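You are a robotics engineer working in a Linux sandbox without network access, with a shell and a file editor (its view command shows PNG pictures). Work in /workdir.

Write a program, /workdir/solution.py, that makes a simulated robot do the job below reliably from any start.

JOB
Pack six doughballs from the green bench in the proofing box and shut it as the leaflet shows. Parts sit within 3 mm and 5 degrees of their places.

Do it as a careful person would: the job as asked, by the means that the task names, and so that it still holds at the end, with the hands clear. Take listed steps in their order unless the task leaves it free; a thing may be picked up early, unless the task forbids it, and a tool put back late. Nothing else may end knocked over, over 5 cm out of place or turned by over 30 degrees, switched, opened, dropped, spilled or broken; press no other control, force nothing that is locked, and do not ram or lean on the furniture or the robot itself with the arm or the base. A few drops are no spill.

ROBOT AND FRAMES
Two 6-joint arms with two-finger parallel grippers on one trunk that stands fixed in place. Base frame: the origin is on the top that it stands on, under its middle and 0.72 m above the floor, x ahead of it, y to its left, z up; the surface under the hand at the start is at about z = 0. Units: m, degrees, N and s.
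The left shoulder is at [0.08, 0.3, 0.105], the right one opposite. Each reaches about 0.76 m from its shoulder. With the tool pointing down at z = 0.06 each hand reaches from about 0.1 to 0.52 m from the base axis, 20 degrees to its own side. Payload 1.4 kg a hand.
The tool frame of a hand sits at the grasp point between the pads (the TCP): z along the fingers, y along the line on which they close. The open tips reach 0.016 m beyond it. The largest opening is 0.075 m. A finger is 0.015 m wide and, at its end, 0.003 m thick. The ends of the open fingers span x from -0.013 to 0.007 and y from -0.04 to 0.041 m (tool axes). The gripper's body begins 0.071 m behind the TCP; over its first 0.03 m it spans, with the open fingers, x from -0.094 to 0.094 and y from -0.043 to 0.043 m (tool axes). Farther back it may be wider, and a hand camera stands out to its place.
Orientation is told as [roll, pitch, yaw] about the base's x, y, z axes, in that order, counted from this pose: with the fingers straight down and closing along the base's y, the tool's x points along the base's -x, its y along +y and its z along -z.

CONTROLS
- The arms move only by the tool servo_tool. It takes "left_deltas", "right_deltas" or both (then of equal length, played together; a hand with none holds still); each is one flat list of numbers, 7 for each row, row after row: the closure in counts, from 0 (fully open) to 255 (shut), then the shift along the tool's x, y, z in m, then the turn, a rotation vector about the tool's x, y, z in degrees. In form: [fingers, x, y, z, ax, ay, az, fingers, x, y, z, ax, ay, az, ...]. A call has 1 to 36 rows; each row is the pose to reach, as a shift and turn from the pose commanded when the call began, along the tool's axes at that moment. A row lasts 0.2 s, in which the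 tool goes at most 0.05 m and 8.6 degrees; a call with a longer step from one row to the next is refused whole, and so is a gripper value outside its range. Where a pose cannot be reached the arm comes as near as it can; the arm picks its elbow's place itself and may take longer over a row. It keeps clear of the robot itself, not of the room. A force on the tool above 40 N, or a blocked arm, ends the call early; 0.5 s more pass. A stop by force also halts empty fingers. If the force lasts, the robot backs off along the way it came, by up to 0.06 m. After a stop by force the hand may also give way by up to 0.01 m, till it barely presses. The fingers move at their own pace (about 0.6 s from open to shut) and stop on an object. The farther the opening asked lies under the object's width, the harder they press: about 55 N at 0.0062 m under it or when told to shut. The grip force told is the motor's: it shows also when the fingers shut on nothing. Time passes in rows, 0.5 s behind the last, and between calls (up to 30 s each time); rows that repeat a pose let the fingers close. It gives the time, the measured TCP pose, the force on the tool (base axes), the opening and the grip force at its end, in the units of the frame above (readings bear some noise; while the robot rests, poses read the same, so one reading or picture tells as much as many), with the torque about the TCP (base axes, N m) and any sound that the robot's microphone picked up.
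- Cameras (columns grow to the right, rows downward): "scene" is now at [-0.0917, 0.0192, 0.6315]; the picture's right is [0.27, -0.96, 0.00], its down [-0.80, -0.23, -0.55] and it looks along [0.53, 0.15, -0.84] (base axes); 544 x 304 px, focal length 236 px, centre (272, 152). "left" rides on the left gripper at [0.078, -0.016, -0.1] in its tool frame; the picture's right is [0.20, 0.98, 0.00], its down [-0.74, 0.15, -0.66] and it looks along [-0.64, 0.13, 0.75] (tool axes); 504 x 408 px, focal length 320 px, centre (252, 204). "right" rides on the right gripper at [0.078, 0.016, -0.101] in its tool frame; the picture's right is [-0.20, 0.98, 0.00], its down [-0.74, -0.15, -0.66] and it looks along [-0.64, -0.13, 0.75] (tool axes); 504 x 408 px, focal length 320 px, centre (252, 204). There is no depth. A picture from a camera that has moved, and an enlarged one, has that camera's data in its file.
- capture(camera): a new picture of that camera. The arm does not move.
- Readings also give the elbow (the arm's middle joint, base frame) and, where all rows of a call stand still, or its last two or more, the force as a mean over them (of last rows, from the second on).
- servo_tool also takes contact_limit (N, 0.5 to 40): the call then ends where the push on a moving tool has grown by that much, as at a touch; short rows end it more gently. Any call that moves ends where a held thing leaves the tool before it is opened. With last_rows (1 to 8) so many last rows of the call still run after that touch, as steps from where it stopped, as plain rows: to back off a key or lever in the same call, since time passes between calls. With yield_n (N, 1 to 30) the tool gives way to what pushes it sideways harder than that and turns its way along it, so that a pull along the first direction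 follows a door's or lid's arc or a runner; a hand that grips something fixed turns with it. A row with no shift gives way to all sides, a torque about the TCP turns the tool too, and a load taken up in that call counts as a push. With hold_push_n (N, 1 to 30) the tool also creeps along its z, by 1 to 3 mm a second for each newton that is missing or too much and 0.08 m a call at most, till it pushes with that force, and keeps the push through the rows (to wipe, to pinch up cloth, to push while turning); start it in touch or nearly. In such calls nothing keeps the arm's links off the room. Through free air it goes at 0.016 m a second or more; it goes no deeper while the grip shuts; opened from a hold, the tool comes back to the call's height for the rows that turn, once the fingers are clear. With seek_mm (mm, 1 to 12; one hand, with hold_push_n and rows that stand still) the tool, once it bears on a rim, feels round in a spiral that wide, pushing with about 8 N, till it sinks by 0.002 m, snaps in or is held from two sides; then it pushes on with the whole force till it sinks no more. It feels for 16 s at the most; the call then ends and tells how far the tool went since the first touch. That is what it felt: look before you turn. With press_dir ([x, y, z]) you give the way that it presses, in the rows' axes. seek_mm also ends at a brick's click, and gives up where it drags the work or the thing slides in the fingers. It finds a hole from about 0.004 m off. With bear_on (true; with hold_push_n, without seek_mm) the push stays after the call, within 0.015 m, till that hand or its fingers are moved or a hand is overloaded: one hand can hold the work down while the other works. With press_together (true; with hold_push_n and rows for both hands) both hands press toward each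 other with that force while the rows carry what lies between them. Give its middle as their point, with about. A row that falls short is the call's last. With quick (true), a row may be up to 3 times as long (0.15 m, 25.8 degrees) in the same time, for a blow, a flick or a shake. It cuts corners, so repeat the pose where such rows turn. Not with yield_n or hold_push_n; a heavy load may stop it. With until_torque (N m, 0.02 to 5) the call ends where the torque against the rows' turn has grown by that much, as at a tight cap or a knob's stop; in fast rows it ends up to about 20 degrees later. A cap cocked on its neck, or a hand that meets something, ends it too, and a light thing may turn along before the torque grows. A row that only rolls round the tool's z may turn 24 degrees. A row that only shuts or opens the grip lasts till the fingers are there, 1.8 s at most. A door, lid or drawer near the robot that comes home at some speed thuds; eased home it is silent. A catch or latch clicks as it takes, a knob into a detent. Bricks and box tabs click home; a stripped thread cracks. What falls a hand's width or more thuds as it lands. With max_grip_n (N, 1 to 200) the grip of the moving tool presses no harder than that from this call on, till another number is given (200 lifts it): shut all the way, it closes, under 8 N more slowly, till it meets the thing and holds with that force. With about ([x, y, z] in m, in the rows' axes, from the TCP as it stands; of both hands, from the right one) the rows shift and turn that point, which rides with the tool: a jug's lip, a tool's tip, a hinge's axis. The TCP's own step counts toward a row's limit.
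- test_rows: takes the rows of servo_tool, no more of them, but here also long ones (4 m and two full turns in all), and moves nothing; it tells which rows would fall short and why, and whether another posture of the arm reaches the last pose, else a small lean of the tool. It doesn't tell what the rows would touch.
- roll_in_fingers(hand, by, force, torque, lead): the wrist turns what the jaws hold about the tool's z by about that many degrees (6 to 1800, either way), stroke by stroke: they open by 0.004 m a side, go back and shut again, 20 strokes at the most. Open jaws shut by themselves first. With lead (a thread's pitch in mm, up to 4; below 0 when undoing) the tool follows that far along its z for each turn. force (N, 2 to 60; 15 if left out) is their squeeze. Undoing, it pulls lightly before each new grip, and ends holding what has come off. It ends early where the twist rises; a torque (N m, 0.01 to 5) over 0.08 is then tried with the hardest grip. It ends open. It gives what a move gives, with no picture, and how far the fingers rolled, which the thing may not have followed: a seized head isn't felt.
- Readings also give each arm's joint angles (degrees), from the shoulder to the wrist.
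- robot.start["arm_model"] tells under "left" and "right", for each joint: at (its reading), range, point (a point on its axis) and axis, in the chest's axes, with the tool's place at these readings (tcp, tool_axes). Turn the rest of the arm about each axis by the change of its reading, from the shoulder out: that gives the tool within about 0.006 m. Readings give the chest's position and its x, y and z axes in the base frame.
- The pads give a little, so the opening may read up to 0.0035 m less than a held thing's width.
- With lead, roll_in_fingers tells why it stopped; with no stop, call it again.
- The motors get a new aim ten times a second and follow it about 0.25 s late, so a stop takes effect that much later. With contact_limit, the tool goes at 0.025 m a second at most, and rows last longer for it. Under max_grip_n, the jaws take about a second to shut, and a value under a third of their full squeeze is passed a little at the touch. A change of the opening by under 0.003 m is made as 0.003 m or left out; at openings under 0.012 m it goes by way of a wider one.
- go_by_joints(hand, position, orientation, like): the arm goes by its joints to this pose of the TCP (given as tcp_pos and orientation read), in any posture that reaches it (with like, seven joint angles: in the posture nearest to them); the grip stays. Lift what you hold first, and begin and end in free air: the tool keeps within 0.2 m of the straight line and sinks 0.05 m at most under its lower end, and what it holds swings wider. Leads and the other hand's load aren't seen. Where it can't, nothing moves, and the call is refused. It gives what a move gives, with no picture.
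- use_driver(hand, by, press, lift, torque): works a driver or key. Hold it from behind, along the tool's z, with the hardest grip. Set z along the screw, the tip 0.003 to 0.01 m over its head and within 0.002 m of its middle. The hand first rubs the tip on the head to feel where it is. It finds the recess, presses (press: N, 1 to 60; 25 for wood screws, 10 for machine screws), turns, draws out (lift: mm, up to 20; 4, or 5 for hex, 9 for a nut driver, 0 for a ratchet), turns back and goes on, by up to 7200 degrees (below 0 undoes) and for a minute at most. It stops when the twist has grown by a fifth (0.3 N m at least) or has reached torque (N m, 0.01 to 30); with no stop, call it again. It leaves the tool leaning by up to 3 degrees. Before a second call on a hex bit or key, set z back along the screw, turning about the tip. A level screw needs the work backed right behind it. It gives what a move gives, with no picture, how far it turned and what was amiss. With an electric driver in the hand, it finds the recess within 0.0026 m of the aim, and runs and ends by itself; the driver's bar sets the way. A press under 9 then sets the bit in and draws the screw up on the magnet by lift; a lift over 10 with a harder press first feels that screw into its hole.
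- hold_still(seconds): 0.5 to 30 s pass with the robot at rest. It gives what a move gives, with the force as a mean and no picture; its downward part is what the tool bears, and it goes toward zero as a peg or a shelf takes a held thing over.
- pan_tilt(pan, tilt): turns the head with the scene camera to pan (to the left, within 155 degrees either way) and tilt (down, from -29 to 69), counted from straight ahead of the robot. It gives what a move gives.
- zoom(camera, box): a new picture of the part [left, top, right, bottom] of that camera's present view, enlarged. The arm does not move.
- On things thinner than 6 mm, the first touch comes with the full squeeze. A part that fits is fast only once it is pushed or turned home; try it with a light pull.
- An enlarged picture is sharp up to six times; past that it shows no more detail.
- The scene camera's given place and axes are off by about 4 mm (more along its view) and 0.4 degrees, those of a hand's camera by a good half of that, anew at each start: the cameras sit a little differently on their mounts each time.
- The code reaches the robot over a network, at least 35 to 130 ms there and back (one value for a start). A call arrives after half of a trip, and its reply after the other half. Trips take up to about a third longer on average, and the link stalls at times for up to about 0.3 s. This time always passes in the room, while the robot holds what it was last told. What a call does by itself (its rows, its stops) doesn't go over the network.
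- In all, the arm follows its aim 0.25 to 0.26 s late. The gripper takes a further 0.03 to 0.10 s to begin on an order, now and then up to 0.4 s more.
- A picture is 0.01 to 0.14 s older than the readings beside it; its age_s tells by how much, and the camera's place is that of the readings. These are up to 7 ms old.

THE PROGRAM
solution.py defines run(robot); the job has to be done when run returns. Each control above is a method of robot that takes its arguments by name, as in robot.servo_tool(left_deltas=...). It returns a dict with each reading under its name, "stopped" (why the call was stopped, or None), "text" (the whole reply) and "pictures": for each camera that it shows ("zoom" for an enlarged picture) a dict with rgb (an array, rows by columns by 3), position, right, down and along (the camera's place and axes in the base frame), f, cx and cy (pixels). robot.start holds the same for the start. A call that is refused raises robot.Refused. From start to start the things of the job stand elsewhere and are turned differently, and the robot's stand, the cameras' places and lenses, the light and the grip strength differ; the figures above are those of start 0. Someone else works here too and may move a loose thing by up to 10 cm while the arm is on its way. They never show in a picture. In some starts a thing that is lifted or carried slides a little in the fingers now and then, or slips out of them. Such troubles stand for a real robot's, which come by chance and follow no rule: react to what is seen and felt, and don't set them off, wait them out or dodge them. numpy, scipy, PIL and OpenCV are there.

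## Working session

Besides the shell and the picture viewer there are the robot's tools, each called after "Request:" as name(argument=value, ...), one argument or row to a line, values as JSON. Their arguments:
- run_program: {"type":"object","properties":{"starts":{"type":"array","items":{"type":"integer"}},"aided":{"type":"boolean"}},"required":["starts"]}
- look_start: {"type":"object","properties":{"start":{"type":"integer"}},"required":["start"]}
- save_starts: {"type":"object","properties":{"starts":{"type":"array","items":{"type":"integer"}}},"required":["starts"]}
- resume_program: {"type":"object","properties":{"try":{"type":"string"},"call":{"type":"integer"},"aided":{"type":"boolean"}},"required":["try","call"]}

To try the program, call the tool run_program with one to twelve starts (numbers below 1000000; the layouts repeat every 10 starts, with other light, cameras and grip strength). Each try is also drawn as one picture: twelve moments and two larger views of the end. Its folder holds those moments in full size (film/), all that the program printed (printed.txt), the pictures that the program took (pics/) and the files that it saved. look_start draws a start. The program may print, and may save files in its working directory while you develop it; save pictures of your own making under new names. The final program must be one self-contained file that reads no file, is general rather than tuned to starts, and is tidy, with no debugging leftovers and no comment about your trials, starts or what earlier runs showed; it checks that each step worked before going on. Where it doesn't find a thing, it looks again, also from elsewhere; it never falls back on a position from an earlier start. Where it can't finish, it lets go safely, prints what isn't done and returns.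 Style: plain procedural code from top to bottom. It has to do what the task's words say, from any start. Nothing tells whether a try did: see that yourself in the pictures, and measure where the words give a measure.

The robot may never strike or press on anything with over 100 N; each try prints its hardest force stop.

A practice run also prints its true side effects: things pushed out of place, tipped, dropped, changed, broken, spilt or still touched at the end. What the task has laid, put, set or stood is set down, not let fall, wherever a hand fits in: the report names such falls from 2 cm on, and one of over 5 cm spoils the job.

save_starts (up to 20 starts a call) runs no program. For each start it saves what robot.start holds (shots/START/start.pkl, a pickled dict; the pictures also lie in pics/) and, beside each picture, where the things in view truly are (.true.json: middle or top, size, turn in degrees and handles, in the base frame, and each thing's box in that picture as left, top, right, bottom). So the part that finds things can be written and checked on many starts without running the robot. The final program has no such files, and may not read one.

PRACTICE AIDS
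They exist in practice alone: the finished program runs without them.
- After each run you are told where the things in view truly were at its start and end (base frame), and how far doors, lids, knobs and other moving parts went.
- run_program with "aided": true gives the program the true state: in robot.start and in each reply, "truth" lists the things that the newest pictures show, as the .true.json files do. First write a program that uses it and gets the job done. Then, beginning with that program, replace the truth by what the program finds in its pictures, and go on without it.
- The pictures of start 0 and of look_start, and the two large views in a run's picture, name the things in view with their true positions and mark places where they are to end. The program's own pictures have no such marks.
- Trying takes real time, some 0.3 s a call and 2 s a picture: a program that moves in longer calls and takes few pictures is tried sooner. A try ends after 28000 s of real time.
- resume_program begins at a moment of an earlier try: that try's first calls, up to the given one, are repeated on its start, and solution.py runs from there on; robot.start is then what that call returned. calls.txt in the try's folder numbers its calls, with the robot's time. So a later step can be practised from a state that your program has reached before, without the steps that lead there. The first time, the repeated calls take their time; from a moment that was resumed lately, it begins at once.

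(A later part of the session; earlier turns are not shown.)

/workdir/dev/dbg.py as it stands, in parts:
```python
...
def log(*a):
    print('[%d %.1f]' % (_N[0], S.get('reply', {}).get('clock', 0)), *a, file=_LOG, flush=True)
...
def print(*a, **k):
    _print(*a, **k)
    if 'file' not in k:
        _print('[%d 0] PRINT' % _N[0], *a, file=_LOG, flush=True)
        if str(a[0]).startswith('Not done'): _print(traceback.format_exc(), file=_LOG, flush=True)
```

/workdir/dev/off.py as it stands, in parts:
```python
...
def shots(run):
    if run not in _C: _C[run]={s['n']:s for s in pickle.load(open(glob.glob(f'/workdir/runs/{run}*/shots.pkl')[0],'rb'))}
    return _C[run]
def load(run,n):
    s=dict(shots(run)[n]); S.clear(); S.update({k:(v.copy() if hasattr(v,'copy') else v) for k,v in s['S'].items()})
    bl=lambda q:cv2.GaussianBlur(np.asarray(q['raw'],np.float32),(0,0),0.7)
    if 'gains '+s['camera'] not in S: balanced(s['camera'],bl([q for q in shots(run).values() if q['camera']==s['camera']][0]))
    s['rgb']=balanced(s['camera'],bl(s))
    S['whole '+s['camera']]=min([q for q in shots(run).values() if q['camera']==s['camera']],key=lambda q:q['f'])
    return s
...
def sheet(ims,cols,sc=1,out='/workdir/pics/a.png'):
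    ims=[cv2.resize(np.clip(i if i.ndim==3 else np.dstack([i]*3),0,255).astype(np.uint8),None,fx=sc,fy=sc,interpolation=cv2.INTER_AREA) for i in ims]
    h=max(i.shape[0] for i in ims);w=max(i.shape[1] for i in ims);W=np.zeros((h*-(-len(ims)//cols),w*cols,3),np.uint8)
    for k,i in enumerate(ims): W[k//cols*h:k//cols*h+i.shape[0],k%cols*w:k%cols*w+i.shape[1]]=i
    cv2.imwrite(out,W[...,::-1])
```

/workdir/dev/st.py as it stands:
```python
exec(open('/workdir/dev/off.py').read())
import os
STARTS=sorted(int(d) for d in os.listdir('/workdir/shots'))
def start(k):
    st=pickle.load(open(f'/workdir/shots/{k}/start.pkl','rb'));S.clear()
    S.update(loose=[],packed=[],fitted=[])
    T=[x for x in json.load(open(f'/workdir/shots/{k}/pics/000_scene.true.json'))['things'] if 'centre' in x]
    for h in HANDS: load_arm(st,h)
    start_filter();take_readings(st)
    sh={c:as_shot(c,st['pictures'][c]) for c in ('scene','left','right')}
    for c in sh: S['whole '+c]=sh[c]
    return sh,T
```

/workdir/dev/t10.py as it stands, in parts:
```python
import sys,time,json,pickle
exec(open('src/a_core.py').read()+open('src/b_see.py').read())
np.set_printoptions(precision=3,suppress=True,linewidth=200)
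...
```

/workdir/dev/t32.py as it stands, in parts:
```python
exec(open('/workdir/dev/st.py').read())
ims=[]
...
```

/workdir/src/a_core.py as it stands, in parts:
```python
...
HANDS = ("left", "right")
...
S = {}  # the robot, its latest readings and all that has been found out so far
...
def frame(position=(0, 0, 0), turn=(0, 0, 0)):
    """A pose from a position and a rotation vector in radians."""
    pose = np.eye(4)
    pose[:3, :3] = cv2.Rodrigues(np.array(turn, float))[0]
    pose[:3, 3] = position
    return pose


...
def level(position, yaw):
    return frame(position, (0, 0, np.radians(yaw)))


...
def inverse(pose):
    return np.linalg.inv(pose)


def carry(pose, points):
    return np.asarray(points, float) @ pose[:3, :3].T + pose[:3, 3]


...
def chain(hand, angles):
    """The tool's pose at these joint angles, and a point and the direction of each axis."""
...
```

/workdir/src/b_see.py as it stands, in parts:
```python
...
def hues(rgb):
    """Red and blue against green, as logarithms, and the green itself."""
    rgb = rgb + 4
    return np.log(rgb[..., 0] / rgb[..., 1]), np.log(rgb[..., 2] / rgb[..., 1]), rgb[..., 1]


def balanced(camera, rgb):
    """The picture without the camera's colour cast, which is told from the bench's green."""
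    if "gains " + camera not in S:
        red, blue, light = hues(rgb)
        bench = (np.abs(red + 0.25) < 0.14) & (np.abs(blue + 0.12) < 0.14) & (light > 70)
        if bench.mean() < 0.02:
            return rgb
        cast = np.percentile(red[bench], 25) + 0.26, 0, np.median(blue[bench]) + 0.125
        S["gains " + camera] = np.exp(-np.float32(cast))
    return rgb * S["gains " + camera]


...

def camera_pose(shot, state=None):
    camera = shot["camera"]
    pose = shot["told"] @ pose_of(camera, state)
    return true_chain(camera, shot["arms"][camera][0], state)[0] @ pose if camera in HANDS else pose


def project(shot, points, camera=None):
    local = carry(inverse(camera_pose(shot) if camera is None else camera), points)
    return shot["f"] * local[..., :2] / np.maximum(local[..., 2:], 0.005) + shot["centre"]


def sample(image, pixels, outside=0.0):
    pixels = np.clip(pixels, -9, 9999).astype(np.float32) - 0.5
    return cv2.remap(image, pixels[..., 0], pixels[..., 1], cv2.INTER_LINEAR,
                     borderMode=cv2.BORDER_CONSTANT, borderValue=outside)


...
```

Request:
run_program(
  starts=[1041,1052],
)

```text
start 1041: the program ran to its end; ended at 28 s after 27 calls; force stops 0; side effects: none; picture: runs/038_start1041/film.png
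truly, at the start (base frame, m): proofing box top [0.4, 0.17, 0.004], turned -90.0 degrees; doughball middle [0.307, 0.51, 0.027]; doughball middle [0.209, 0.512, 0.028]; doughball middle [0.307, 0.624, 0.028]; doughball middle [0.307, 0.398, 0.028]; doughball middle [0.209, 0.624, 0.028]; proofing box middle [0.4, 0.17, 0.045], turned -90.0 degrees; proofing box lid middle [0.405, -0.155, 0.019], turned -88.0 degrees; vent bung middle [0.161, 0.056, 0.029], turned 178.0 degrees; locking peg middle [0.165, 0.186, 0.027], turned 178.0 degrees; locking peg middle [0.163, 0.121, 0.027], turned 178.0 degrees; proofing leaflet middle [0.564, 0.54, 0.133], turned -90.0 degrees; red towel middle [0.299, -0.548, 0.022], its own corners [[0.256, -0.653, 0.026], [0.387, -0.613, 0.003], [0.309, -0.586, 0.06], [0.2, -0.44, 0.003]], 19% lying open; peg block middle [0.163, 0.121, 0.013], turned 178.0 degrees; filler stopper middle [0.475, -0.535, -0.158], turned 180.0 degrees; basil pot middle [0.575, -0.54, -0.122], turned -90.0 degrees
truly, at the end (base frame, m): doughball middle [0.209, 0.399, 0.028]; proofing box top [0.4, 0.17, 0.004], turned -90.0 degrees; doughball middle [0.307, 0.51, 0.027]; doughball middle [0.307, 0.398, 0.028]; proofing box middle [0.4, 0.17, 0.045], turned -90.0 degrees; proofing box lid middle [0.405, -0.155, 0.019], turned -88.0 degrees; vent bung middle [0.161, 0.056, 0.029], turned 178.0 degrees; locking peg middle [0.165, 0.186, 0.027], turned 178.0 degrees; locking peg middle [0.163, 0.121, 0.027], turned 178.0 degrees; peg block middle [0.163, 0.121, 0.013], turned 178.0 degrees; red towel middle [0.299, -0.548, 0.022], its own corners [[0.256, -0.653, 0.026], [0.387, -0.613, 0.003], [0.309, -0.586, 0.06], [0.2, -0.44, 0.003]], 19% lying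 open; proofing leaflet middle [0.564, 0.54, 0.133], turned -90.0 degrees; filler stopper middle [0.475, -0.535, -0.158], turned 180.0 degrees; basil pot middle [0.575, -0.54, -0.122], turned -90.0 degrees
trying again, as the box is not to be seen
trying again, as the box is not to be seen
trying again, as the box is not to be seen
Not done: finding the box, packing the doughballs, shutting the lid, fitting the pegs, fitting the bung (the box's place stays in doubt).

start 1052: the program ran to its end; ended at 28 s after 27 calls; force stops 0; side effects: none; picture: runs/038_start1052/film.png
truly, at the start (base frame, m): doughball middle [0.209, 0.512, 0.028]; proofing box top [0.387, 0.156, 0.004], turned -90.0 degrees; doughball middle [0.307, 0.624, 0.028]; doughball middle [0.307, 0.51, 0.027]; doughball middle [0.307, 0.398, 0.028]; doughball middle [0.209, 0.624, 0.028]; proofing box middle [0.387, 0.156, 0.045], turned -90.0 degrees; proofing box lid middle [0.377, -0.205, 0.019], turned -77.0 degrees; vent bung middle [0.167, 0.099, 0.029], turned -174.0 degrees; locking peg middle [0.153, 0.228, 0.027], turned -174.0 degrees; locking peg middle [0.16, 0.163, 0.027], turned -174.0 degrees; proofing leaflet middle [0.522, 0.538, 0.133], turned -91.0 degrees; red towel middle [0.299, -0.548, 0.022], its own corners [[0.256, -0.653, 0.026], [0.387, -0.613, 0.003], [0.309, -0.586, 0.06], [0.2, -0.44, 0.003]], 19% lying open; peg block middle [0.16, 0.163, 0.013], turned -174.0 degrees
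truly, at the end (base frame, m): proofing box top [0.329, 0.13, 0.004], turned -95.0 degrees; doughball middle [0.307, 0.51, 0.027]; doughball middle [0.307, 0.398, 0.028]; doughball middle [0.209, 0.399, 0.028]; proofing box middle [0.329, 0.13, 0.045], turned -95.0 degrees; proofing box lid middle [0.377, -0.205, 0.019], turned -77.0 degrees; vent bung middle [0.167, 0.099, 0.029], turned -174.0 degrees; locking peg middle [0.153, 0.228, 0.027], turned -174.0 degrees; locking peg middle [0.16, 0.163, 0.027], turned -174.0 degrees; peg block middle [0.16, 0.163, 0.013], turned -174.0 degrees; red towel middle [0.299, -0.548, 0.022], its own corners [[0.256, -0.653, 0.026], [0.387, -0.613, 0.003], [0.309, -0.586, 0.06], [0.2, -0.44, 0.003]], 19% lying open; proofing leaflet middle [0.522, 0.538, 0.133], turned -91.0 degrees
trying again, as the box is not to be seen
trying again, as the box is not to be seen
trying again, as the box is not to be seen
Not done: finding the box, packing the doughballs, shutting the lid, fitting the pegs, fitting the bung (the box's place stays in doubt).
```

```bash
cd /workdir; cat > dev/t33.py <<'E'
exec(open('/workdir/dev/st.py').read())
G={c:[] for c in ('scene','left','right')}; raw={}
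for k in STARTS:
    st=pickle.load(open(f'/workdir/shots/{k}/start.pkl','rb'))
    for c in G:
        im=np.float32(st['pictures'][c]['rgb']); raw[k,c]=im
        m=im.reshape(-1,3).mean(0)+1
        g=im.mean(2); noise=np.median(np.abs(g-cv2.blur(g,(3,3)))); sharp=np.percentile(np.abs(cv2.Laplacian(cv2.GaussianBlur(g,(0,0),0.8),-1)),99)/g.mean()
        sat=(im.max(2)-im.min(2)).mean()/g.mean()
        G[c].append([np.log(m[0]/m[1]),np.log(m[2]/m[1]),np.log(m[1]),np.log(noise+.1),np.log(sharp),np.log(g.std()/g.mean()),np.log(sat)])
ims=[]
for c in G:
    A=np.array(G[c]); med=np.median(A,0); mad=1.48*np.median(np.abs(A-med),0); print(c,med.round(2),mad.round(3))
    Z=(A-med)/mad
    for i in np.where(np.abs(Z).max(1)>3.6)[0]:
        print('  ',STARTS[i],Z[i].round(1)); im=cv2.resize(raw[STARTS[i],c],(340,230),interpolation=cv2.INTER_AREA); cv2.putText(im,f'{STARTS[i]} {c}',(4,20),0,0.6,(255,255,0),2); ims.append(im)
sheet(ims[:24],4)
E
python3 dev/t33.py
```

```text
scene [-0.06 -0.04  4.68  0.47 -0.87 -0.76 -1.52] [0.037 0.038 0.085 0.241 0.213 0.064 0.068]
   1004 [-3.1  2.2 -1.  -2.  -0.7  0.4  4.1]
   1041 [-0.1 -0.   6.5 -0.1 -0.4 -4.8 -3.8]
   1052 [-4.8  3.2 -0.6 -2.  -1.1 -1.   6.8]
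   1077 [-3.5  1.6  1.8 -0.7 -0.3 -1.8  3.7]
   1117 [-5.4  2.1 -1.  -1.3 -0.2  0.8  6.8]
   1119 [-3.7  1.8  0.  -0.3  0.1  2.   4.6]
left [-0.12  0.1   4.59 -0.01 -1.43 -0.84 -1.37] [0.035 0.036 0.108 0.409 0.311 0.033 0.173]
   1062 [ 4.5 -2.7  0.8  1.5  1.4 -0.6 -1.3]
right [-0.07 -0.01  4.68 -0.22 -1.42 -0.59 -1.62] [0.038 0.032 0.115 0.388 0.258 0.047 0.172]
```

View /workdir/pics/a.png

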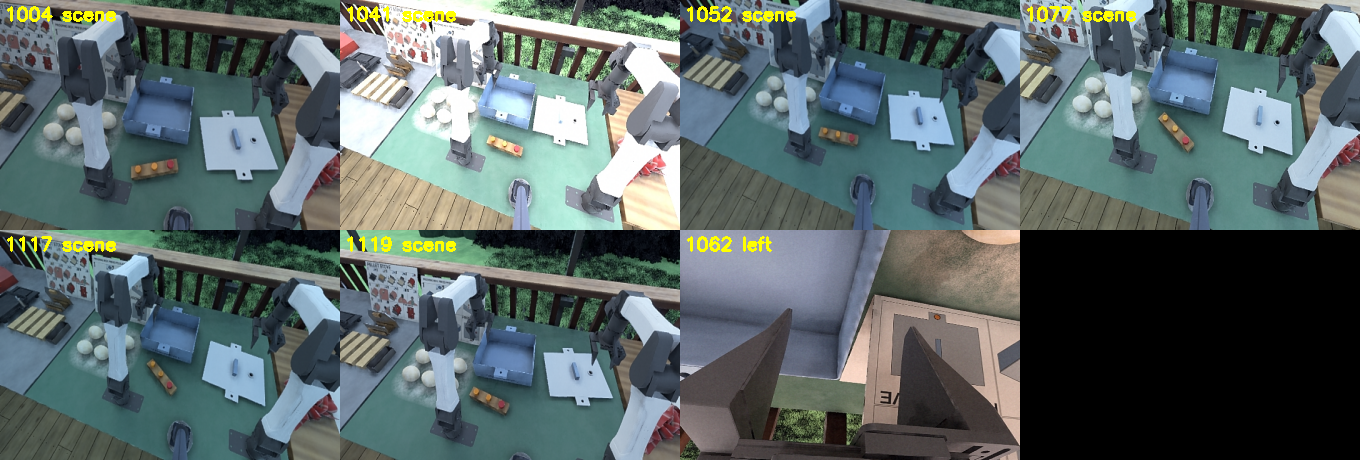

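```bash
cd /workdir; ls runs | tr '\n' ' '; ls runs/038_start1052; cat src/c_dough.py
```

```text
002_start1 003_start0 004_start0 005_start0 005_start1 005_start7 006_start1 007_start2 008_start0 009_start1 010_start1 011_start1 012_start1 013_start0 014_start0 015_start0 016_start11 016_start12 016_start13 016_start14 017_start15 017_start16 017_start17 017_start18 017_start19 017_start20 018_start17 019_start17 020_start17 021_start17 022_start17 023_start17 024_start17 025_start17 026_start17 027_start17 028_start11 028_start15 028_start17 028_start19 029_start21 029_start22 029_start23 029_start24 029_start25 029_start26 029_start27 029_start28 029_start29 029_start30 029_start31 029_start32 038_start1041 038_start1052 calls.txt
film
film.png
log.txt
ov
pics
printed.txt
shots.pkl
solution.py
# ---------------------------------------------------------------- the doughballs

def note_balls(shot):
    """Bring the list of loose doughballs up to date with a picture; gives those that it shows."""
    seen = find_balls(shot)
    S["loose"] = distinct(seen + S["loose"])
    return seen


def packed_balls():
    return [pose_of("box") @ ball for ball in S["packed"]]


def forget_ball(ball):
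    S["loose"] = [other for other in S["loose"] if distance(other, ball) > 0.048]
    S["packed"] = [other for other in S["packed"] if distance(pose_of("box") @ other, ball) > 0.03]


def search_balls():
    """Swing the left hand across the bench till its camera or the head's shows a loose doughball."""
    for bearing in (75, 20, -15, -50, 110):
        travel("left", outlook("left", bearing))
        for ball in find_balls(look("scene")):
            note_balls(look("scene", ball[None, :3, 3], 0.08))
        note_balls(look("left"))
        if S["loose"]:
            break


def count_packed():
    """Look into the box with the head's camera. Against its blue, their colour is proof of balls."""
    find("box")
    shot, box = S["last scene"], pose_of("box")
    places = ball_spots(shot, free_view(shot, box_hulls(shot)), True)
    balls = distinct(find_balls(shot, True) + [level(place, yaw_of(box)) for place in places])
    S["packed"] = [inverse(box) @ ball for ball in balls]
    return len(balls)


def strays():
    """The balls in the box that take the room of two, as they may after a fall."""
    return [pose_of("box") @ ball for ball in S["packed"]
            if np.linalg.norm(PLACES - ball[:2, 3], axis=1).min() > 0.035 or abs(ball[1, 0]) > 0.8]


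def resting(ball):
    """The ball's pose with the height that it has on the bench or in the box."""
    return level((*ball[:2, 3], BALL_Z + FLOOR * in_box(ball)), yaw_of(ball))


def ball_grasp(ball):
    """A grasp across the ball's waist that keeps the hand off all else."""
    others = [other for other in S["loose"] + packed_balls() if distance(other, ball) > 0.045]
    solids = box_solids() + robot_solids() + ball_solids(others, BALL)
    points, options = gripper_points("left", OPEN), []
    ahead = (yaw_of(ball) - bearing_of("left", ball) + 90) % 180 - 90 + bearing_of("left", ball)
    for turn in (0, -10, 10, -20, 20, 180, 170, 190, 160, 200):
        for lean in (0, 10, -10, 20, 30, 40):
            for roll in (0, -12, 12, -24, 24):
                pose = hand_pose(resting(ball)[:3, 3] + (0, 0, 0.001 + abs(roll) / 5000),
                                 ahead + turn, lean, roll)
                room = clearance(carry(pose, points), solids)
                if room > 0.001:
                    options.append((abs(np.sin(np.radians(turn))) * 6 + (turn > 90) + abs(lean) / 15
                                    + abs(roll) / 6 + 300 * max(0, 0.01 - room), pose))
    grasp = best_option(options, lambda pose: solve("left", pose) is not None)
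    if grasp is None:
        forget_ball(ball)
        raise Trouble("a doughball lies where the hand can't take it")
    return grasp


def grip_dough():
    """Shut the fingers gently, then ask for the width that they have come to rest at.

    They move in steps and may pass the opening asked. Going back to it would drop the ball.
    """
    grip("left", DOUGH_OPENING, DOUGH_FORCE)
    for _ in range(5):
        before = S["left"]["width"]
        S["left"]["opening"] = min(S["left"]["opening"], before + 0.0004)
        stopped = servo("left", [np.eye(4)] * 6)["stopped"]
        if not stopped and abs(S["left"]["width"] - before) < 0.001 and \
                S["left"]["width"] < DOUGH_OPENING + 0.001:
            break


def pick_ball(ball):
    """Take up a doughball, with a last look from just above it."""
    packed, grasp = in_box(ball), ball_grasp(ball)
    for _ in range(4):
        hover, expected = raised(grasp, 0.064), ball
        near = distance(tool_of("left"), hover) < 0.04
        travel("left", hover, hover[2, 3] if near else CRUISE)
        forget_ball(expected)
        seen = find_balls(look("left"), True) if packed else note_balls(look("left"))
        ball = min(seen, key=lambda other: distance(other, expected), default=None)
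        if ball is None or packed and distance(ball, expected) > 0.025:
            raise Trouble("a doughball is not where it was")
        grasp = ball_grasp(ball)
        if np.linalg.norm(step_between(hover, raised(grasp, 0.064)) * (1, 1, 1, 0, 0, 0.04)) < 0.016:
            break
    else:
        raise Trouble("a doughball's place stays in doubt")
    forget_ball(ball)
    settle("left", raised(grasp, 0.05), 0.0015)
    settle("left", grasp, 0.002)
    grip_dough()
    note_held("left", resting(ball), CRUISE)


def see_ball_in_hand(shot):
    """Tells whether the left hand still holds its doughball, and notes how it sits."""
    patch = project(shot, carry(held("left"), 0.4 * ball_points()))
    if sample(np.float32(colours(shot)["dough"]), patch[None]).mean() < 0.35:
        return False
    result = fit(shot, ball_shape(SQUEEZED), held("left"), spread([0.006, 0.004, 0.01], 12),
                 free_view(shot), 0.015, 4)
    if result["share"] > 0.6:
        S["in hand"] = inverse(tool_of("left")) @ result["pose"]
    return result["share"] > 0.6 or S["reply"]["left_gripper_force"] > 0.6


def ball_place():
    """A free place on the box's floor, as the pose of the hand that holds the ball there."""
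    box, solids = pose_of("box"), box_solids() + ball_solids(packed_balls(), SQUEEZED)
    points = np.vstack([gripper_points("left", DOUGH_OPENING + 0.017),
                        carry(S["in hand"], ball_points())])
    near = np.mgrid[-3:4, -3:4].reshape(2, -1).T * 0.007
    anywhere = np.mgrid[-16:1, 0:23].reshape(2, -1).T * 0.01
    ways = [(place, near, 0, least) for least in (0.003, -0.002) for place in PLACES]
    ways += [((0.08, -0.11), anywhere, yaw, least) for least in (0, -0.005) for yaw in (0, -90)]
    for place, shifts, yaw, least in ways:
        options = []
        for shift in shifts:
            middle = carry(box, (*(place + shift), FLOOR + BALL_Z + 0.005))
            for lean in (0, 10, 20) if clearance(middle[None], solids) > 0.022 else ():
                pose = hand_pose(middle, yaw_of(box) + yaw, lean)
                pose = shifted(pose, middle - carry(pose, S["in hand"][:3, 3]))
                room = clearance(carry(pose, points), solids)
                if room > least:
                    options.append((40 * np.linalg.norm(shift) + lean / 100
                                    + 400 * max(0, 0.007 - room), pose))
        pose = best_option(options, lambda pose: solve("left", pose) is not None)
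        if pose is not None:
            return pose
    raise Trouble("the hand finds no room in the box")


def place_ball():
    """Set the doughball down in the box, with a last look from just above it."""
    place = ball_place()
    for _ in range(4):
        hover = raised(place, CRUISE - place[2, 3])
        travel("left", hover)
        shot = look("left")
        if not see_ball_in_hand(shot):
            del S["in hand"]
            raise Trouble("a doughball slipped from the fingers")
        hidden = [carry(held("left"), 1.1 * ball_points())]
        find("box", hidden)
        measure_thing(shot, "box", hidden, count=40)
        place = ball_place()
        if np.linalg.norm(step_between(hover, place) * (1, 1, 0, 0, 0, 0.04)) < 0.02:
            break
    else:
        raise Trouble("the box's place stays in doubt")
    go("left", within_reach("left", raised(place, 0.085)), raised(place, 0.008), speed=0.12)
    settle("left", place, 0.002, 0.04)
    release("left", CRUISE - place[2, 3])


def pack_dough():
    """Go on until the box shows six balls. One that lies in the way there is taken up again."""
    tidyings = 0
    for _ in range(BALLS + 12):
        try:
            S["left"]["opening"] = OPEN
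            travel("left", outlook("left", 45))
            packed = count_packed()
            note_balls(look("left"))
            if packed >= BALLS and not S["loose"]:
                return
            if not S["loose"]:
                search_balls()
            if not S["loose"]:
                break
            if strays() and tidyings < 3:
                tidyings += 1
                pick_ball(strays()[0])
            else:
                pick_ball(min(S["loose"], key=lambda ball: distance(ball, pose_of("box"))))
            place_ball()
        except Trouble as trouble:
            recover("left", trouble)
    travel("left", outlook("left", 45))
    if count_packed() < BALLS:
        raise Trouble("only %d doughballs show in the box" % len(S["packed"]))
```

```bash
cd /workdir; cat src/d_lid.py; cat dev/dbg.py | head -120
```

```text
# ---------------------------------------------------------------- the lid

SEAT = frame((0, 0, RIM + LID_THICK + 0.0007))  # the shut lid, in the frame of the box
LID_CRUISE = 0.135


def lid_goal(hand, hold):
    """Where in the box's frame this hand is to put the lid, holding it like this, or None.

    Only the left hand can set it square. The right one lays it askew on the rim for the left,
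    as near the middle as it can reach.
    """
    askew = [level((-0.55 * shift, -0.85 * shift, SEAT[2, 3] + LIP), 35)
             for shift in np.arange(0.02, 0.115, 0.01)]
    for goal in [SEAT] if hand == "left" else askew:
        if solve(hand, shifted(pose_of("box") @ goal @ hold, (0.005, 0.005, 0.032))) is not None:
            return goal
    return None


def lid_plan():
    """The hand that is to take the lid next, and its hold on the handle in the lid's frame."""
    for hand, along, leans in (("left", 0, (10, 20, 30)), ("right", -0.018, (38, 30, 20))):
        for lean in leans:
            hold = hand_pose((along, 0, 0.0205), 0, lean)
            grasp = pose_of("lid") @ hold
            if all(solve(hand, raised(grasp, rise)) is not None for rise in (0, 0.045)) and \
                    lid_goal(hand, hold) is not None:
                return hand, hold
    raise Trouble("neither hand can bring the lid to the box")


def take_lid(hand, hold):
    """Grip the handle, with a last look from just above it."""
    S[hand]["opening"] = 0.055
    for attempt in range(5):
        hover = within_reach(hand, raised(pose_of("lid") @ hold, 0.045 if attempt else 0.07))
        travel(hand, hover, hover[2, 3] if attempt else max(CRUISE, hover[2, 3]))
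        find("lid")
        seen = measure_thing(look(hand), "lid", search=0.008 if attempt else 0.02)
        if attempt and seen and distance(hover, raised(pose_of("lid") @ hold, 0.045)) < 0.012:
            break
    else:
        raise Trouble("the lid's place stays in doubt")
    settle(hand, raised(pose_of("lid") @ hold, 0.025), 0.0015)
    settle(hand, pose_of("lid") @ hold, 0.0012)
    if not 0.013 < grip(hand, 0) < 0.023:
        raise Trouble("the fingers missed the lid's handle")
    note_held(hand, pose_of("lid"), LID_CRUISE + 0.02, direct=True)


def see_held_lid(hand):
    """Measure how the lid hangs in the hand."""
    suppose("lid", held(hand), spread(0.005, 3))
    if S[hand]["width"] < 0.013:
        del S["in hand"]
        raise Trouble("the lid slipped from the fingers")
    if not measure_thing(look("scene", outline_of("lid")), "lid", search=0.012):
        suppose("lid", held(hand), spread(0.012, 10))
        if not measure_thing(S["last scene"], "lid", search=0.03):
            raise Trouble("the lid does not show where the hand holds it")
    S["in hand"] = inverse(tool_of(hand)) @ pose_of("lid")


def steer_lid(hand, goal, tolerance):
    """Bring the held lid to this pose in the box's frame, by what the head's camera sees."""
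    for _ in range(5):
        settle(hand, pose_of("box") @ goal @ inverse(S["in hand"]), tolerance / 2, 0.1, 1)
        see_held_lid(hand)
        miss = step_between(pose_of("lid"), pose_of("box") @ goal) * (1, 1, 0.3, 0.05, 0.05, 0.15)
        if np.linalg.norm(miss) < tolerance:
            break


def move_lid(hand, hold):
    take_lid(hand, hold)
    height = LID_CRUISE - 0.01 * (hand == "left")
    go(hand, raised(tool_of(hand), max(0.015, height - pose_of("lid")[2, 3])), speed=0.1)
    see_held_lid(hand)
    find("box", lid_hulls())
    goal = lid_goal(hand, inverse(S["in hand"]))
    if goal is None:
        raise Trouble("the box is out of the %s hand's reach" % hand)
    go(hand, pose_of("box") @ raised(goal, height - goal[2, 3]) @ inverse(S["in hand"]), speed=0.1)
    see_held_lid(hand)
    find("box", lid_hulls())
    if hand == "left":
        steer_lid(hand, raised(goal, LIP + 0.005), 0.002)
    else:
        steer_lid(hand, raised(goal, 0.012), 0.008)
    settle(hand, pose_of("box") @ raised(goal, -0.001) @ inverse(S["in hand"]), 0.0015, 0.03, 2)
    see_held_lid(hand)
    release(hand, 0.04)


def seat_error():
    return gap_between(pose_of("lid"), pose_of("box") @ SEAT)


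def find_lid_and_box():
    """Find both. Where the lid lies on the box, the box is taken to have moved along with it."""
    before = pose_of("lid")
    if S["doubt"][SLOT["lid"], SLOT["lid"]].any():
        S["doubt"][SLOT["lid"], SLOT["lid"]] += spread(0.003, 1.5)
    find("lid")
    try:
        find("box", lid_hulls())
    except Trouble:
        guess = pose_of("lid") @ inverse(before) @ pose_of("box")
        suppose("box", level((*guess[:2, 3], 0), yaw_of(guess)),
                spread([0.01, 0.01, 0.0002], [0.03, 0.03, 3]))
        if not measure_thing(look("scene", outline_of("box")), "box", lid_hulls(), 0.015):
            raise


def fit_lid():
    hand = "left"
    for _ in range(8):
        try:
            travel(hand, outlook(hand, 45 if hand == "left" else -15), 0.175)
            find_lid_and_box()
            if seat_error() < 0.003:
                return
            hand, hold = lid_plan()
            move_lid(hand, hold)
        except Trouble as trouble:
            recover(hand, trouble)
    raise Trouble("the lid is not shut")


# ======== development aids (not part of the final program)
import os, pickle, traceback, time as _time
_LOG = open('log.txt', 'w'); _SHOTS = []; _N = [0]
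np.set_printoptions(precision=4, suppress=True, linewidth=220)
def log(*a):
    print('[%d %.1f]' % (_N[0], S.get('reply', {}).get('clock', 0)), *a, file=_LOG, flush=True)
def show(T):
    return 'None' if T is None else '(%.4f %.4f %.4f yaw %.1f tilt %.1f)' % (*T[:3, 3], yaw_of(T), tilt_of(T))
class _Spy:
    def __init__(s, r): s._r = r; s.start = r.start; s.Refused = r.Refused
    def __getattr__(s, name):
        f = getattr(s._r, name)
        def g(**kw):
            _N[0] += 1
            r = f(**kw)
            for t in r.get('truth') or []:
                if 'centre' in t: S.setdefault('truth', {}).setdefault(t['name'], None)
            if r.get('truth'): S['last truth'] = r['truth']
            if name in ('capture', 'zoom'): return r
            if name == 'test_rows':
                if 'every' not in r['text']: log('  test', r['text'][:200])
                return r
            h = 'right' if 'right_deltas' in kw else 'left'
            extra = {k: v for k, v in r.items() if k not in s.start and 'allow' not in k and k != 'truth'}
            opts = {k: v for k, v in kw.items() if 'deltas' not in k}
            log(' ', name, h, len(kw.get(h + '_deltas', [])) // 7, opts or '', r.get(h + '_tcp_pos'), r.get(h + '_orientation'), 'F', r.get(h + '_contact_force'), 'w', r.get(h + '_grip_width'), r.get(h + '_gripper_force'), r['stopped'] or '', extra or '')
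            return r
        return g
_as_shot, _fit = as_shot, fit
def as_shot(camera, picture):
    shot = _as_shot(camera, picture)
    shot['n'] = _N[0]; shot['draw'] = np.array(picture['rgb']).copy(); shot['raw'] = np.array(picture['rgb'])
    _SHOTS.append(shot)
    shot['S'] = {k: (v.copy() if isinstance(v, (np.ndarray, dict)) else v) for k, v in S.items() if k in ('state', 'doubt', 'left', 'right') or k.startswith('gains')}
    shot['truth'] = S.get('last truth')
    return shot
def fit(shot, shape, guess, doubt, free, search, slack=1.0):
    r = _fit(shot, shape, guess, doubt, free, search, slack)
    name = getattr(shape, '__name__', '?')
    if name != 'ball_edges':
        log('   fit', shot['camera'], 'f%d' % shot['f'], name, show(r['pose']), 'n', r['count'], 'share %.2f' % r['share'], 'step', np.round(r['step'] * np.r_[[1000] * 3, [57.3] * 3], 1), 'sd', np.round(np.sqrt(np.diag(r['doubt'])) * np.r_[[1000] * 3, [57.3] * 3], 1))
    if 'draw' in shot:
        cam = camera_pose(shot)
        e = shape(carry(inverse(r['pose']), cam[:3, 3])); px = project(shot, carry(r['pose'], e[:, :3]))
        vis = sample(free, px[None])[0] > 0.99
        for p in px[vis]:
            cv2.circle(shot['draw'], tuple(((p - 0.5) * 16).astype(int)), 10, (0, 255, 0) if r['share'] > 0.55 else (255, 0, 0), -1, cv2.LINE_AA, 4)
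        if name in ('box_edges', 'lid_edges', 'edges'):
            cs, _ = cv2.findContours((free < 0.5).astype(np.uint8), cv2.RETR_LIST, cv2.CHAIN_APPROX_NONE)
            cv2.drawContours(shot['draw'], cs, -1, (255, 0, 255), 1)
    return r
def _trace(name):
    f = globals()[name]
    def g(*a, **k):
        log('>', name, *[show(x) if isinstance(x, np.ndarray) and x.shape == (4, 4) else x for x in a if isinstance(x, (str, int, float)) or isinstance(x, np.ndarray) and x.size <= 16])
        t = _time.process_time()
        try:
            r = f(*a, **k)
        except Exception as e:
            log('<', name, 'RAISED', repr(e)); raise
        def sh(x):
            if isinstance(x, np.ndarray) and x.shape == (4, 4): return show(x)
            if isinstance(x, (list, tuple)): return '[' + ', '.join(sh(y) for y in x) + ']'
            if isinstance(x, dict): return '{' + ', '.join('%s: %s' % (k, sh(y)) for k, y in x.items()) + '}'
            return str(x)
        log('<', name, sh(r), '(cpu %.1f)' % (_time.process_time() - t))
        return r
    globals()[name] = g
for _n in TRACED:
    if _n in globals(): _trace(_n)
_run = run
def run(robot):
    try:
        _run(_Spy(robot))
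    except Exception:
        log(traceback.format_exc()); print(traceback.format_exc()[-600:])
    finally:
        os.makedirs('ov', exist_ok=True)
        for s in _SHOTS:
            cv2.imwrite('ov/%03d_%s.jpg' % (s['n'], s['camera']), s['draw'][..., ::-1], [cv2.IMWRITE_JPEG_QUALITY, 92])
        pickle.dump([{k: v for k, v in s.items() if k not in ('rgb', 'draw')} for s in _SHOTS], open('shots.pkl', 'wb'))
_aim = aim_plug
def aim_plug(kind, seat, yaw):
    _aim(kind, seat, yaw); log('aimed', off_seat(seat, held('left')) * 1000, 'tilt %.1f' % tilt_of(held('left')), 'in hand', S['in hand'][:3, 3] * 1000)

_print = print
def print(*a, **k):
    _print(*a, **k)
    if 'file' not in k:
        _print('[%d 0] PRINT' % _N[0], *a, file=_LOG, flush=True)
        if str(a[0]).startswith('Not done'): _print(traceback.format_exc(), file=_LOG, flush=True)
```

```bash
cd /workdir; cat > dev/t34.py <<'E'
import re,glob,numpy as np
for d in sorted(glob.glob('/workdir/runs/*/log.txt')):
    last={};out=[];end=0
    for l in open(d):
        m=re.match(r'\[(\d+) ([\d.]+)\]\s+fit scene f(\d+) (box|lid)_edges \(([-\d.]+) ([-\d.]+) ([-\d.]+) yaw ([-\d.]+).* share ([\d.]+)',l)
        if m and float(m[9])>0.7 and int(m[3])>400:
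            p=np.array([float(m[5]),float(m[6]),float(m[8])]); k=m[4]; end=m[2]
            if k=='lid' and float(m[7])>0.03: last['lid']=None; continue
            if last.get(k) is not None and np.linalg.norm((p-last[k])[:2])>0.012: out.append(f'{k} t={m[2]} {last[k][:2]} by {(p-last[k]).round(3)}')
            last[k]=p
    print(d.split('/')[-2],end,out)
E
python3 dev/t34.py | grep -v ' 0 \[\]'; cat runs/038_start1052/calls.txt | cut -c1-150 | head -30; grep -h "not where it was\|stays in doubt" runs/*/printed.txt | sort | uniq -c
```

```text
008_start0 135.2 []
009_start1 7.7 []
010_start1 187.1 []
011_start1 41.5 []
012_start1 70.0 []
013_start0 62.8 ['lid t=11.4 [ 0.3512 -0.1805] by [-0.058 -0.001  0.   ]']
015_start0 144.0 []
016_start11 353.8 []
016_start12 341.2 []
016_start13 338.6 []
016_start14 246.2 []
017_start15 382.3 []
017_start16 335.7 []
017_start17 277.2 []
017_start18 388.2 []
017_start19 372.0 []
017_start20 348.3 []
028_start11 192.5 []
028_start15 179.2 ['box t=3.7 [0.4022 0.1698] by [-0.057 -0.024  0.5  ]']
028_start17 189.3 []
028_start19 179.8 []
029_start21 277.1 []
029_start22 352.4 []
029_start23 310.1 []
029_start24 356.0 []
029_start25 240.5 []
029_start26 331.5 []
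029_start27 346.8 []
029_start28 279.5 []
029_start29 363.9 []
029_start30 377.4 []
029_start31 376.6 []
029_start32 327.2 []
1 1.1 s pan_tilt
2 1.2 s capture
3 1.4 s capture
4 1.5 s capture
5 3.1 s pan_tilt
6 3.2 s capture
7 5.2 s pan_tilt
8 5.3 s capture
9 6.9 s pan_tilt
10 7.0 s capture
11 10.2 s servo_tool
12 10.3 s capture
13 11.9 s pan_tilt
14 12.0 s capture
15 14.1 s pan_tilt
16 14.1 s capture
17 15.8 s pan_tilt
18 15.8 s capture
19 18.2 s servo_tool
20 18.3 s capture
21 20.0 s pan_tilt
22 20.0 s capture
23 22.0 s pan_tilt
24 22.1 s capture
25 23.8 s pan_tilt
26 23.8 s capture
27 28.1 s servo_tool
      2 Not done: finding the box, packing the doughballs, shutting the lid, fitting the pegs, fitting the bung (the box's place stays in doubt).
      4 trying again, as a doughball is not where it was
     10 trying again: a doughball is not where it was
```

```bash
cd /workdir; python3 - <<'E'
import re
p='src/b_see.py'; s=open(p).read()
a=s.index('def balanced('); b=s.index('def camera_pose(')
s=s[:a]+'''def colour_gains(shot):
    """What takes the camera's colour cast out. It is told from the green of the bench."""
    grid = np.stack(np.meshgrid(np.arange(0, 0.58, 0.004), np.arange(-0.4, 0.5, 0.004), [0]), -1)
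    red, blue, light = hues(sample(shot["rgb"], project(shot, grid[:, :, 0])))
    green = -(red + blue)[light > 55]
    bench = (light > 55) & (-(red + blue) > np.percentile(green, 97) - 0.12)
    return np.exp(-np.float32([np.percentile(red[bench], 25) + 0.26, 0,
                               np.median(blue[bench]) + 0.125]))


def as_shot(camera, picture):
    """A picture in true colours, with the posture of the arms at its time."""
    told = frame(picture["position"])
    axes = np.array([picture["right"], picture["down"], picture["along"]]).T
    told[:3, :3] = Rotation.from_matrix(axes).as_matrix()
    if camera in HANDS:
        told = inverse(chain(camera, S[camera]["angles"])[0]) @ told
    shot = dict(camera=camera, told=told, f=picture["f"], centre=(picture["cx"], picture["cy"]),
                rgb=cv2.GaussianBlur(np.asarray(picture["rgb"], np.float32), (0, 0), 0.7),
                arms={hand: (S[hand]["angles"], S[hand]["width"]) for hand in HANDS})
    if "gains " + camera not in S:
        S["gains " + camera] = colour_gains(shot)
    shot["rgb"] *= S["gains " + camera]
    S["last " + camera] = shot
    return shot


'''+s[b:]
open(p,'w').write(s)
p='dev/off.py'; s=open(p).read()
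s=s.replace('''    if 'gains '+s['camera'] not in S: balanced(s['camera'],bl([q for q in shots(run).values() if q['camera']==s['camera']][0]))
    s['rgb']=balanced(s['camera'],bl(s))
''','''    first=[q for q in shots(run).values() if q['camera']==s['camera']][0]
    S['gains '+s['camera']]=colour_gains(dict(first,rgb=bl(first)))
    s['rgb']=bl(s)*S['gains '+s['camera']]
''')
open(p,'w').write(s)
E
cat > dev/t35.py <<'E'
exec(open('/workdir/dev/st.py').read())
R={}
def add(n,k,s,pts,rad=1):
    r,b,l=hues(s['rgb']); out=[]
    for u,v in project(s,pts).astype(int):
        if rad<u<r.shape[1]-rad-1 and rad<v<r.shape[0]-rad-1: out.append([np.median(x[v-rad:v+rad+1,u-rad:u+rad+1]) for x in (r,b,l)])
    if out: R.setdefault(n,[]).append([*np.median(out,0),k])
for k in STARTS:
    sh,T=start(k); s=sh['scene']
    g=lambda n:[t for t in T if t['name']==n]
    lid=g('proofing box lid')[0]; L=level((*lid['centre'][:2],.013),lid['yaw']+90)
    box=g('proofing box')[0]; B=level((*box['centre'][:2],0),box['yaw']+90)
    add('lid scene',k,s,carry(L,[(x,y,0) for x in (-.08,0,.08) for y in (-.03,.05,.1)]))
    add('lid right',k,sh['right'],carry(L,[(x,y,0) for x in (.03,.06,.09) for y in (-.12,-.05)]),3)
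    add('boxfloor scene',k,s,carry(B,[(x,y,0.004) for x in (0,.05) for y in (-.05,0,.05)]))
    add('boxwall scene',k,s,carry(B,[(-.115,y,0.04) for y in (-.1,-.07,.07)]))
    add('boxfloor left',k,sh['left'],carry(B,[(x,y,0.004) for x in (0,.05) for y in (0.03,.07)]),3)
    add('ball scene',k,s,[np.add(t['centre'],(0,0,.01)) for t in g('doughball') if t['centre'][1]>.6])
    for t in g('locking peg'): add('peg',k,s,[(*t['centre'][:2],.04)])
    add('bung',k,s,[(*g('vent bung')[0]['centre'][:2],.037)])
    c=np.array([t['centre'][:2] for t in g('locking peg')+g('vent bung')]); c=c[np.argsort(c[:,1])]
    add('block',k,s,[(*(c[0]+c[1])/2,.026),(*(c[2]+c[1])/2,.026)],0)
for n,v in R.items():
    v=np.array(v); v=np.c_[v[:,:2],v[:,0]-v[:,1],v[:,2:]]
    print(n,len(v))
    for j,nm in enumerate(('red','blue','r-b','light')): o=np.argsort(v[:,j]); print('   ',nm,np.percentile(v[:,j],[0,1,5,50,95,99,100]).round(2),v[o[:2],-1],v[o[-2:],-1])
E
python3 dev/t35.py
```

```text
lid scene 180
    red [-0.04 -0.03 -0.03 -0.01  0.01  0.01  0.01] [1078. 1093.] [1096. 1020.]
    blue [-0.06 -0.04 -0.02  0.01  0.04  0.04  0.05] [1041. 1112.] [1146. 1048.]
    r-b [-0.08 -0.07 -0.06 -0.03  0.02  0.04  0.07] [1078. 1093.] [1112. 1041.]
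    light [162.49 169.49 178.52 197.82 222.98 245.78 258.78] [1083. 1157.] [1137. 1041.]
lid right 180
    red [-0.04 -0.03 -0.03 -0.01  0.01  0.01  0.02] [1149. 1009.] [1073. 1013.]
    blue [-0.04 -0.04 -0.03  0.01  0.03  0.04  0.04] [1073. 1112.] [1048. 1114.]
    r-b [-0.07 -0.06 -0.05 -0.02  0.02  0.05  0.06] [1146. 1114.] [1100. 1073.]
    light [163.23 165.28 174.7  199.38 231.37 240.67 255.98] [1123. 1151.] [1073. 1077.]
boxfloor scene 180
    red [-0.17 -0.16 -0.16 -0.15 -0.14 -0.13 -0.13] [   1. 1091.] [1000. 1070.]
    blue [-0.04  0.15  0.16  0.17  0.18  0.18  0.18] [1041. 1096.] [1021. 1153.]
    r-b [-0.34 -0.34 -0.34 -0.32 -0.31 -0.3  -0.12] [1021. 1082.] [1127. 1041.]
    light [104.58 109.38 117.31 131.78 154.99 167.39 253.22] [1157. 1083.] [1128. 1041.]
boxwall scene 180
    red [-0.21 -0.21 -0.21 -0.19 -0.16 -0.15 -0.15] [   1. 1010.] [1130. 1143.]
    blue [0.14 0.14 0.15 0.17 0.18 0.19 0.21] [1085. 1078.] [1000. 1148.]
    r-b [-0.4  -0.39 -0.38 -0.35 -0.31 -0.3  -0.29] [1000. 1117.] [1078. 1130.]
    light [ 74.35  78.85  85.03  99.44 115.81 122.7  179.31] [1000. 1111.] [1137. 1041.]
boxfloor left 180
    red [-0.27 -0.27 -0.26 -0.17 -0.15 -0.15 -0.15] [1102. 1022.] [1148. 1127.]
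    blue [0.12 0.13 0.14 0.18 0.19 0.19 0.2 ] [1073. 1112.] [1083. 1151.]
    r-b [-0.44 -0.42 -0.41 -0.34 -0.31 -0.3  -0.28] [1122. 1072.] [1077. 1073.]
    light [118.42 118.48 123.72 144.65 170.22 183.53 185.43] [1043. 1031.] [1077. 1026.]
ball scene 180
    red [0.01 0.02 0.03 0.06 0.08 0.08 0.09] [1041. 1019.] [1014. 1052.]
    blue [-0.14 -0.14 -0.13 -0.11 -0.08 -0.07 -0.06] [1093. 1154.] [1019. 1041.]
    r-b [0.07 0.1  0.12 0.17 0.2  0.22 0.23] [1041. 1019.] [1052. 1014.]
    light [169.11 171.84 176.38 199.73 225.4  241.78 258.85] [1083. 1154.] [1137. 1041.]
peg 360
    red [0.03 0.28 0.32 0.4  0.46 0.48 0.5 ] [1041. 1041.] [1005. 1086.]
    blue [-1.02 -0.87 -0.81 -0.67 -0.53 -0.47 -0.42] [1086. 1139.] [1145. 1068.]
    r-b [0.51 0.78 0.89 1.07 1.24 1.3  1.52] [1041. 1041.] [1139. 1086.]
    light [ 74.45  93.87 111.63 139.68 169.01 180.18 253.66] [1141. 1082.] [1041. 1041.]
bung 180
    red [0.65 0.74 0.8  0.93 0.99 1.02 1.04] [1041. 1114.] [1000. 1020.]
    blue [-0.15 -0.06 -0.    0.04  0.06  0.07  0.08] [1114. 1108.] [1109. 1119.]
    r-b [0.61 0.78 0.82 0.88 0.94 0.97 0.97] [1041. 1068.] [1020. 1000.]
    light [ 53.44  57.01  59.24  68.07  82.79  88.8  136.91] [1083. 1154.] [1137. 1041.]
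block 180
    red [0.11 0.22 0.22 0.24 0.26 0.27 0.28] [1041.    1.] [1107. 1114.]
    blue [-0.34 -0.33 -0.32 -0.3  -0.29 -0.28 -0.28] [1157. 1070.] [1128. 1023.]
    r-b [0.4  0.5  0.52 0.54 0.58 0.59 0.6 ] [1041.    1.] [1070. 1157.]
    light [ 86.73  98.59 103.43 117.84 140.73 151.55 233.1 ] [1157. 1114.] [1128. 1041.]
```

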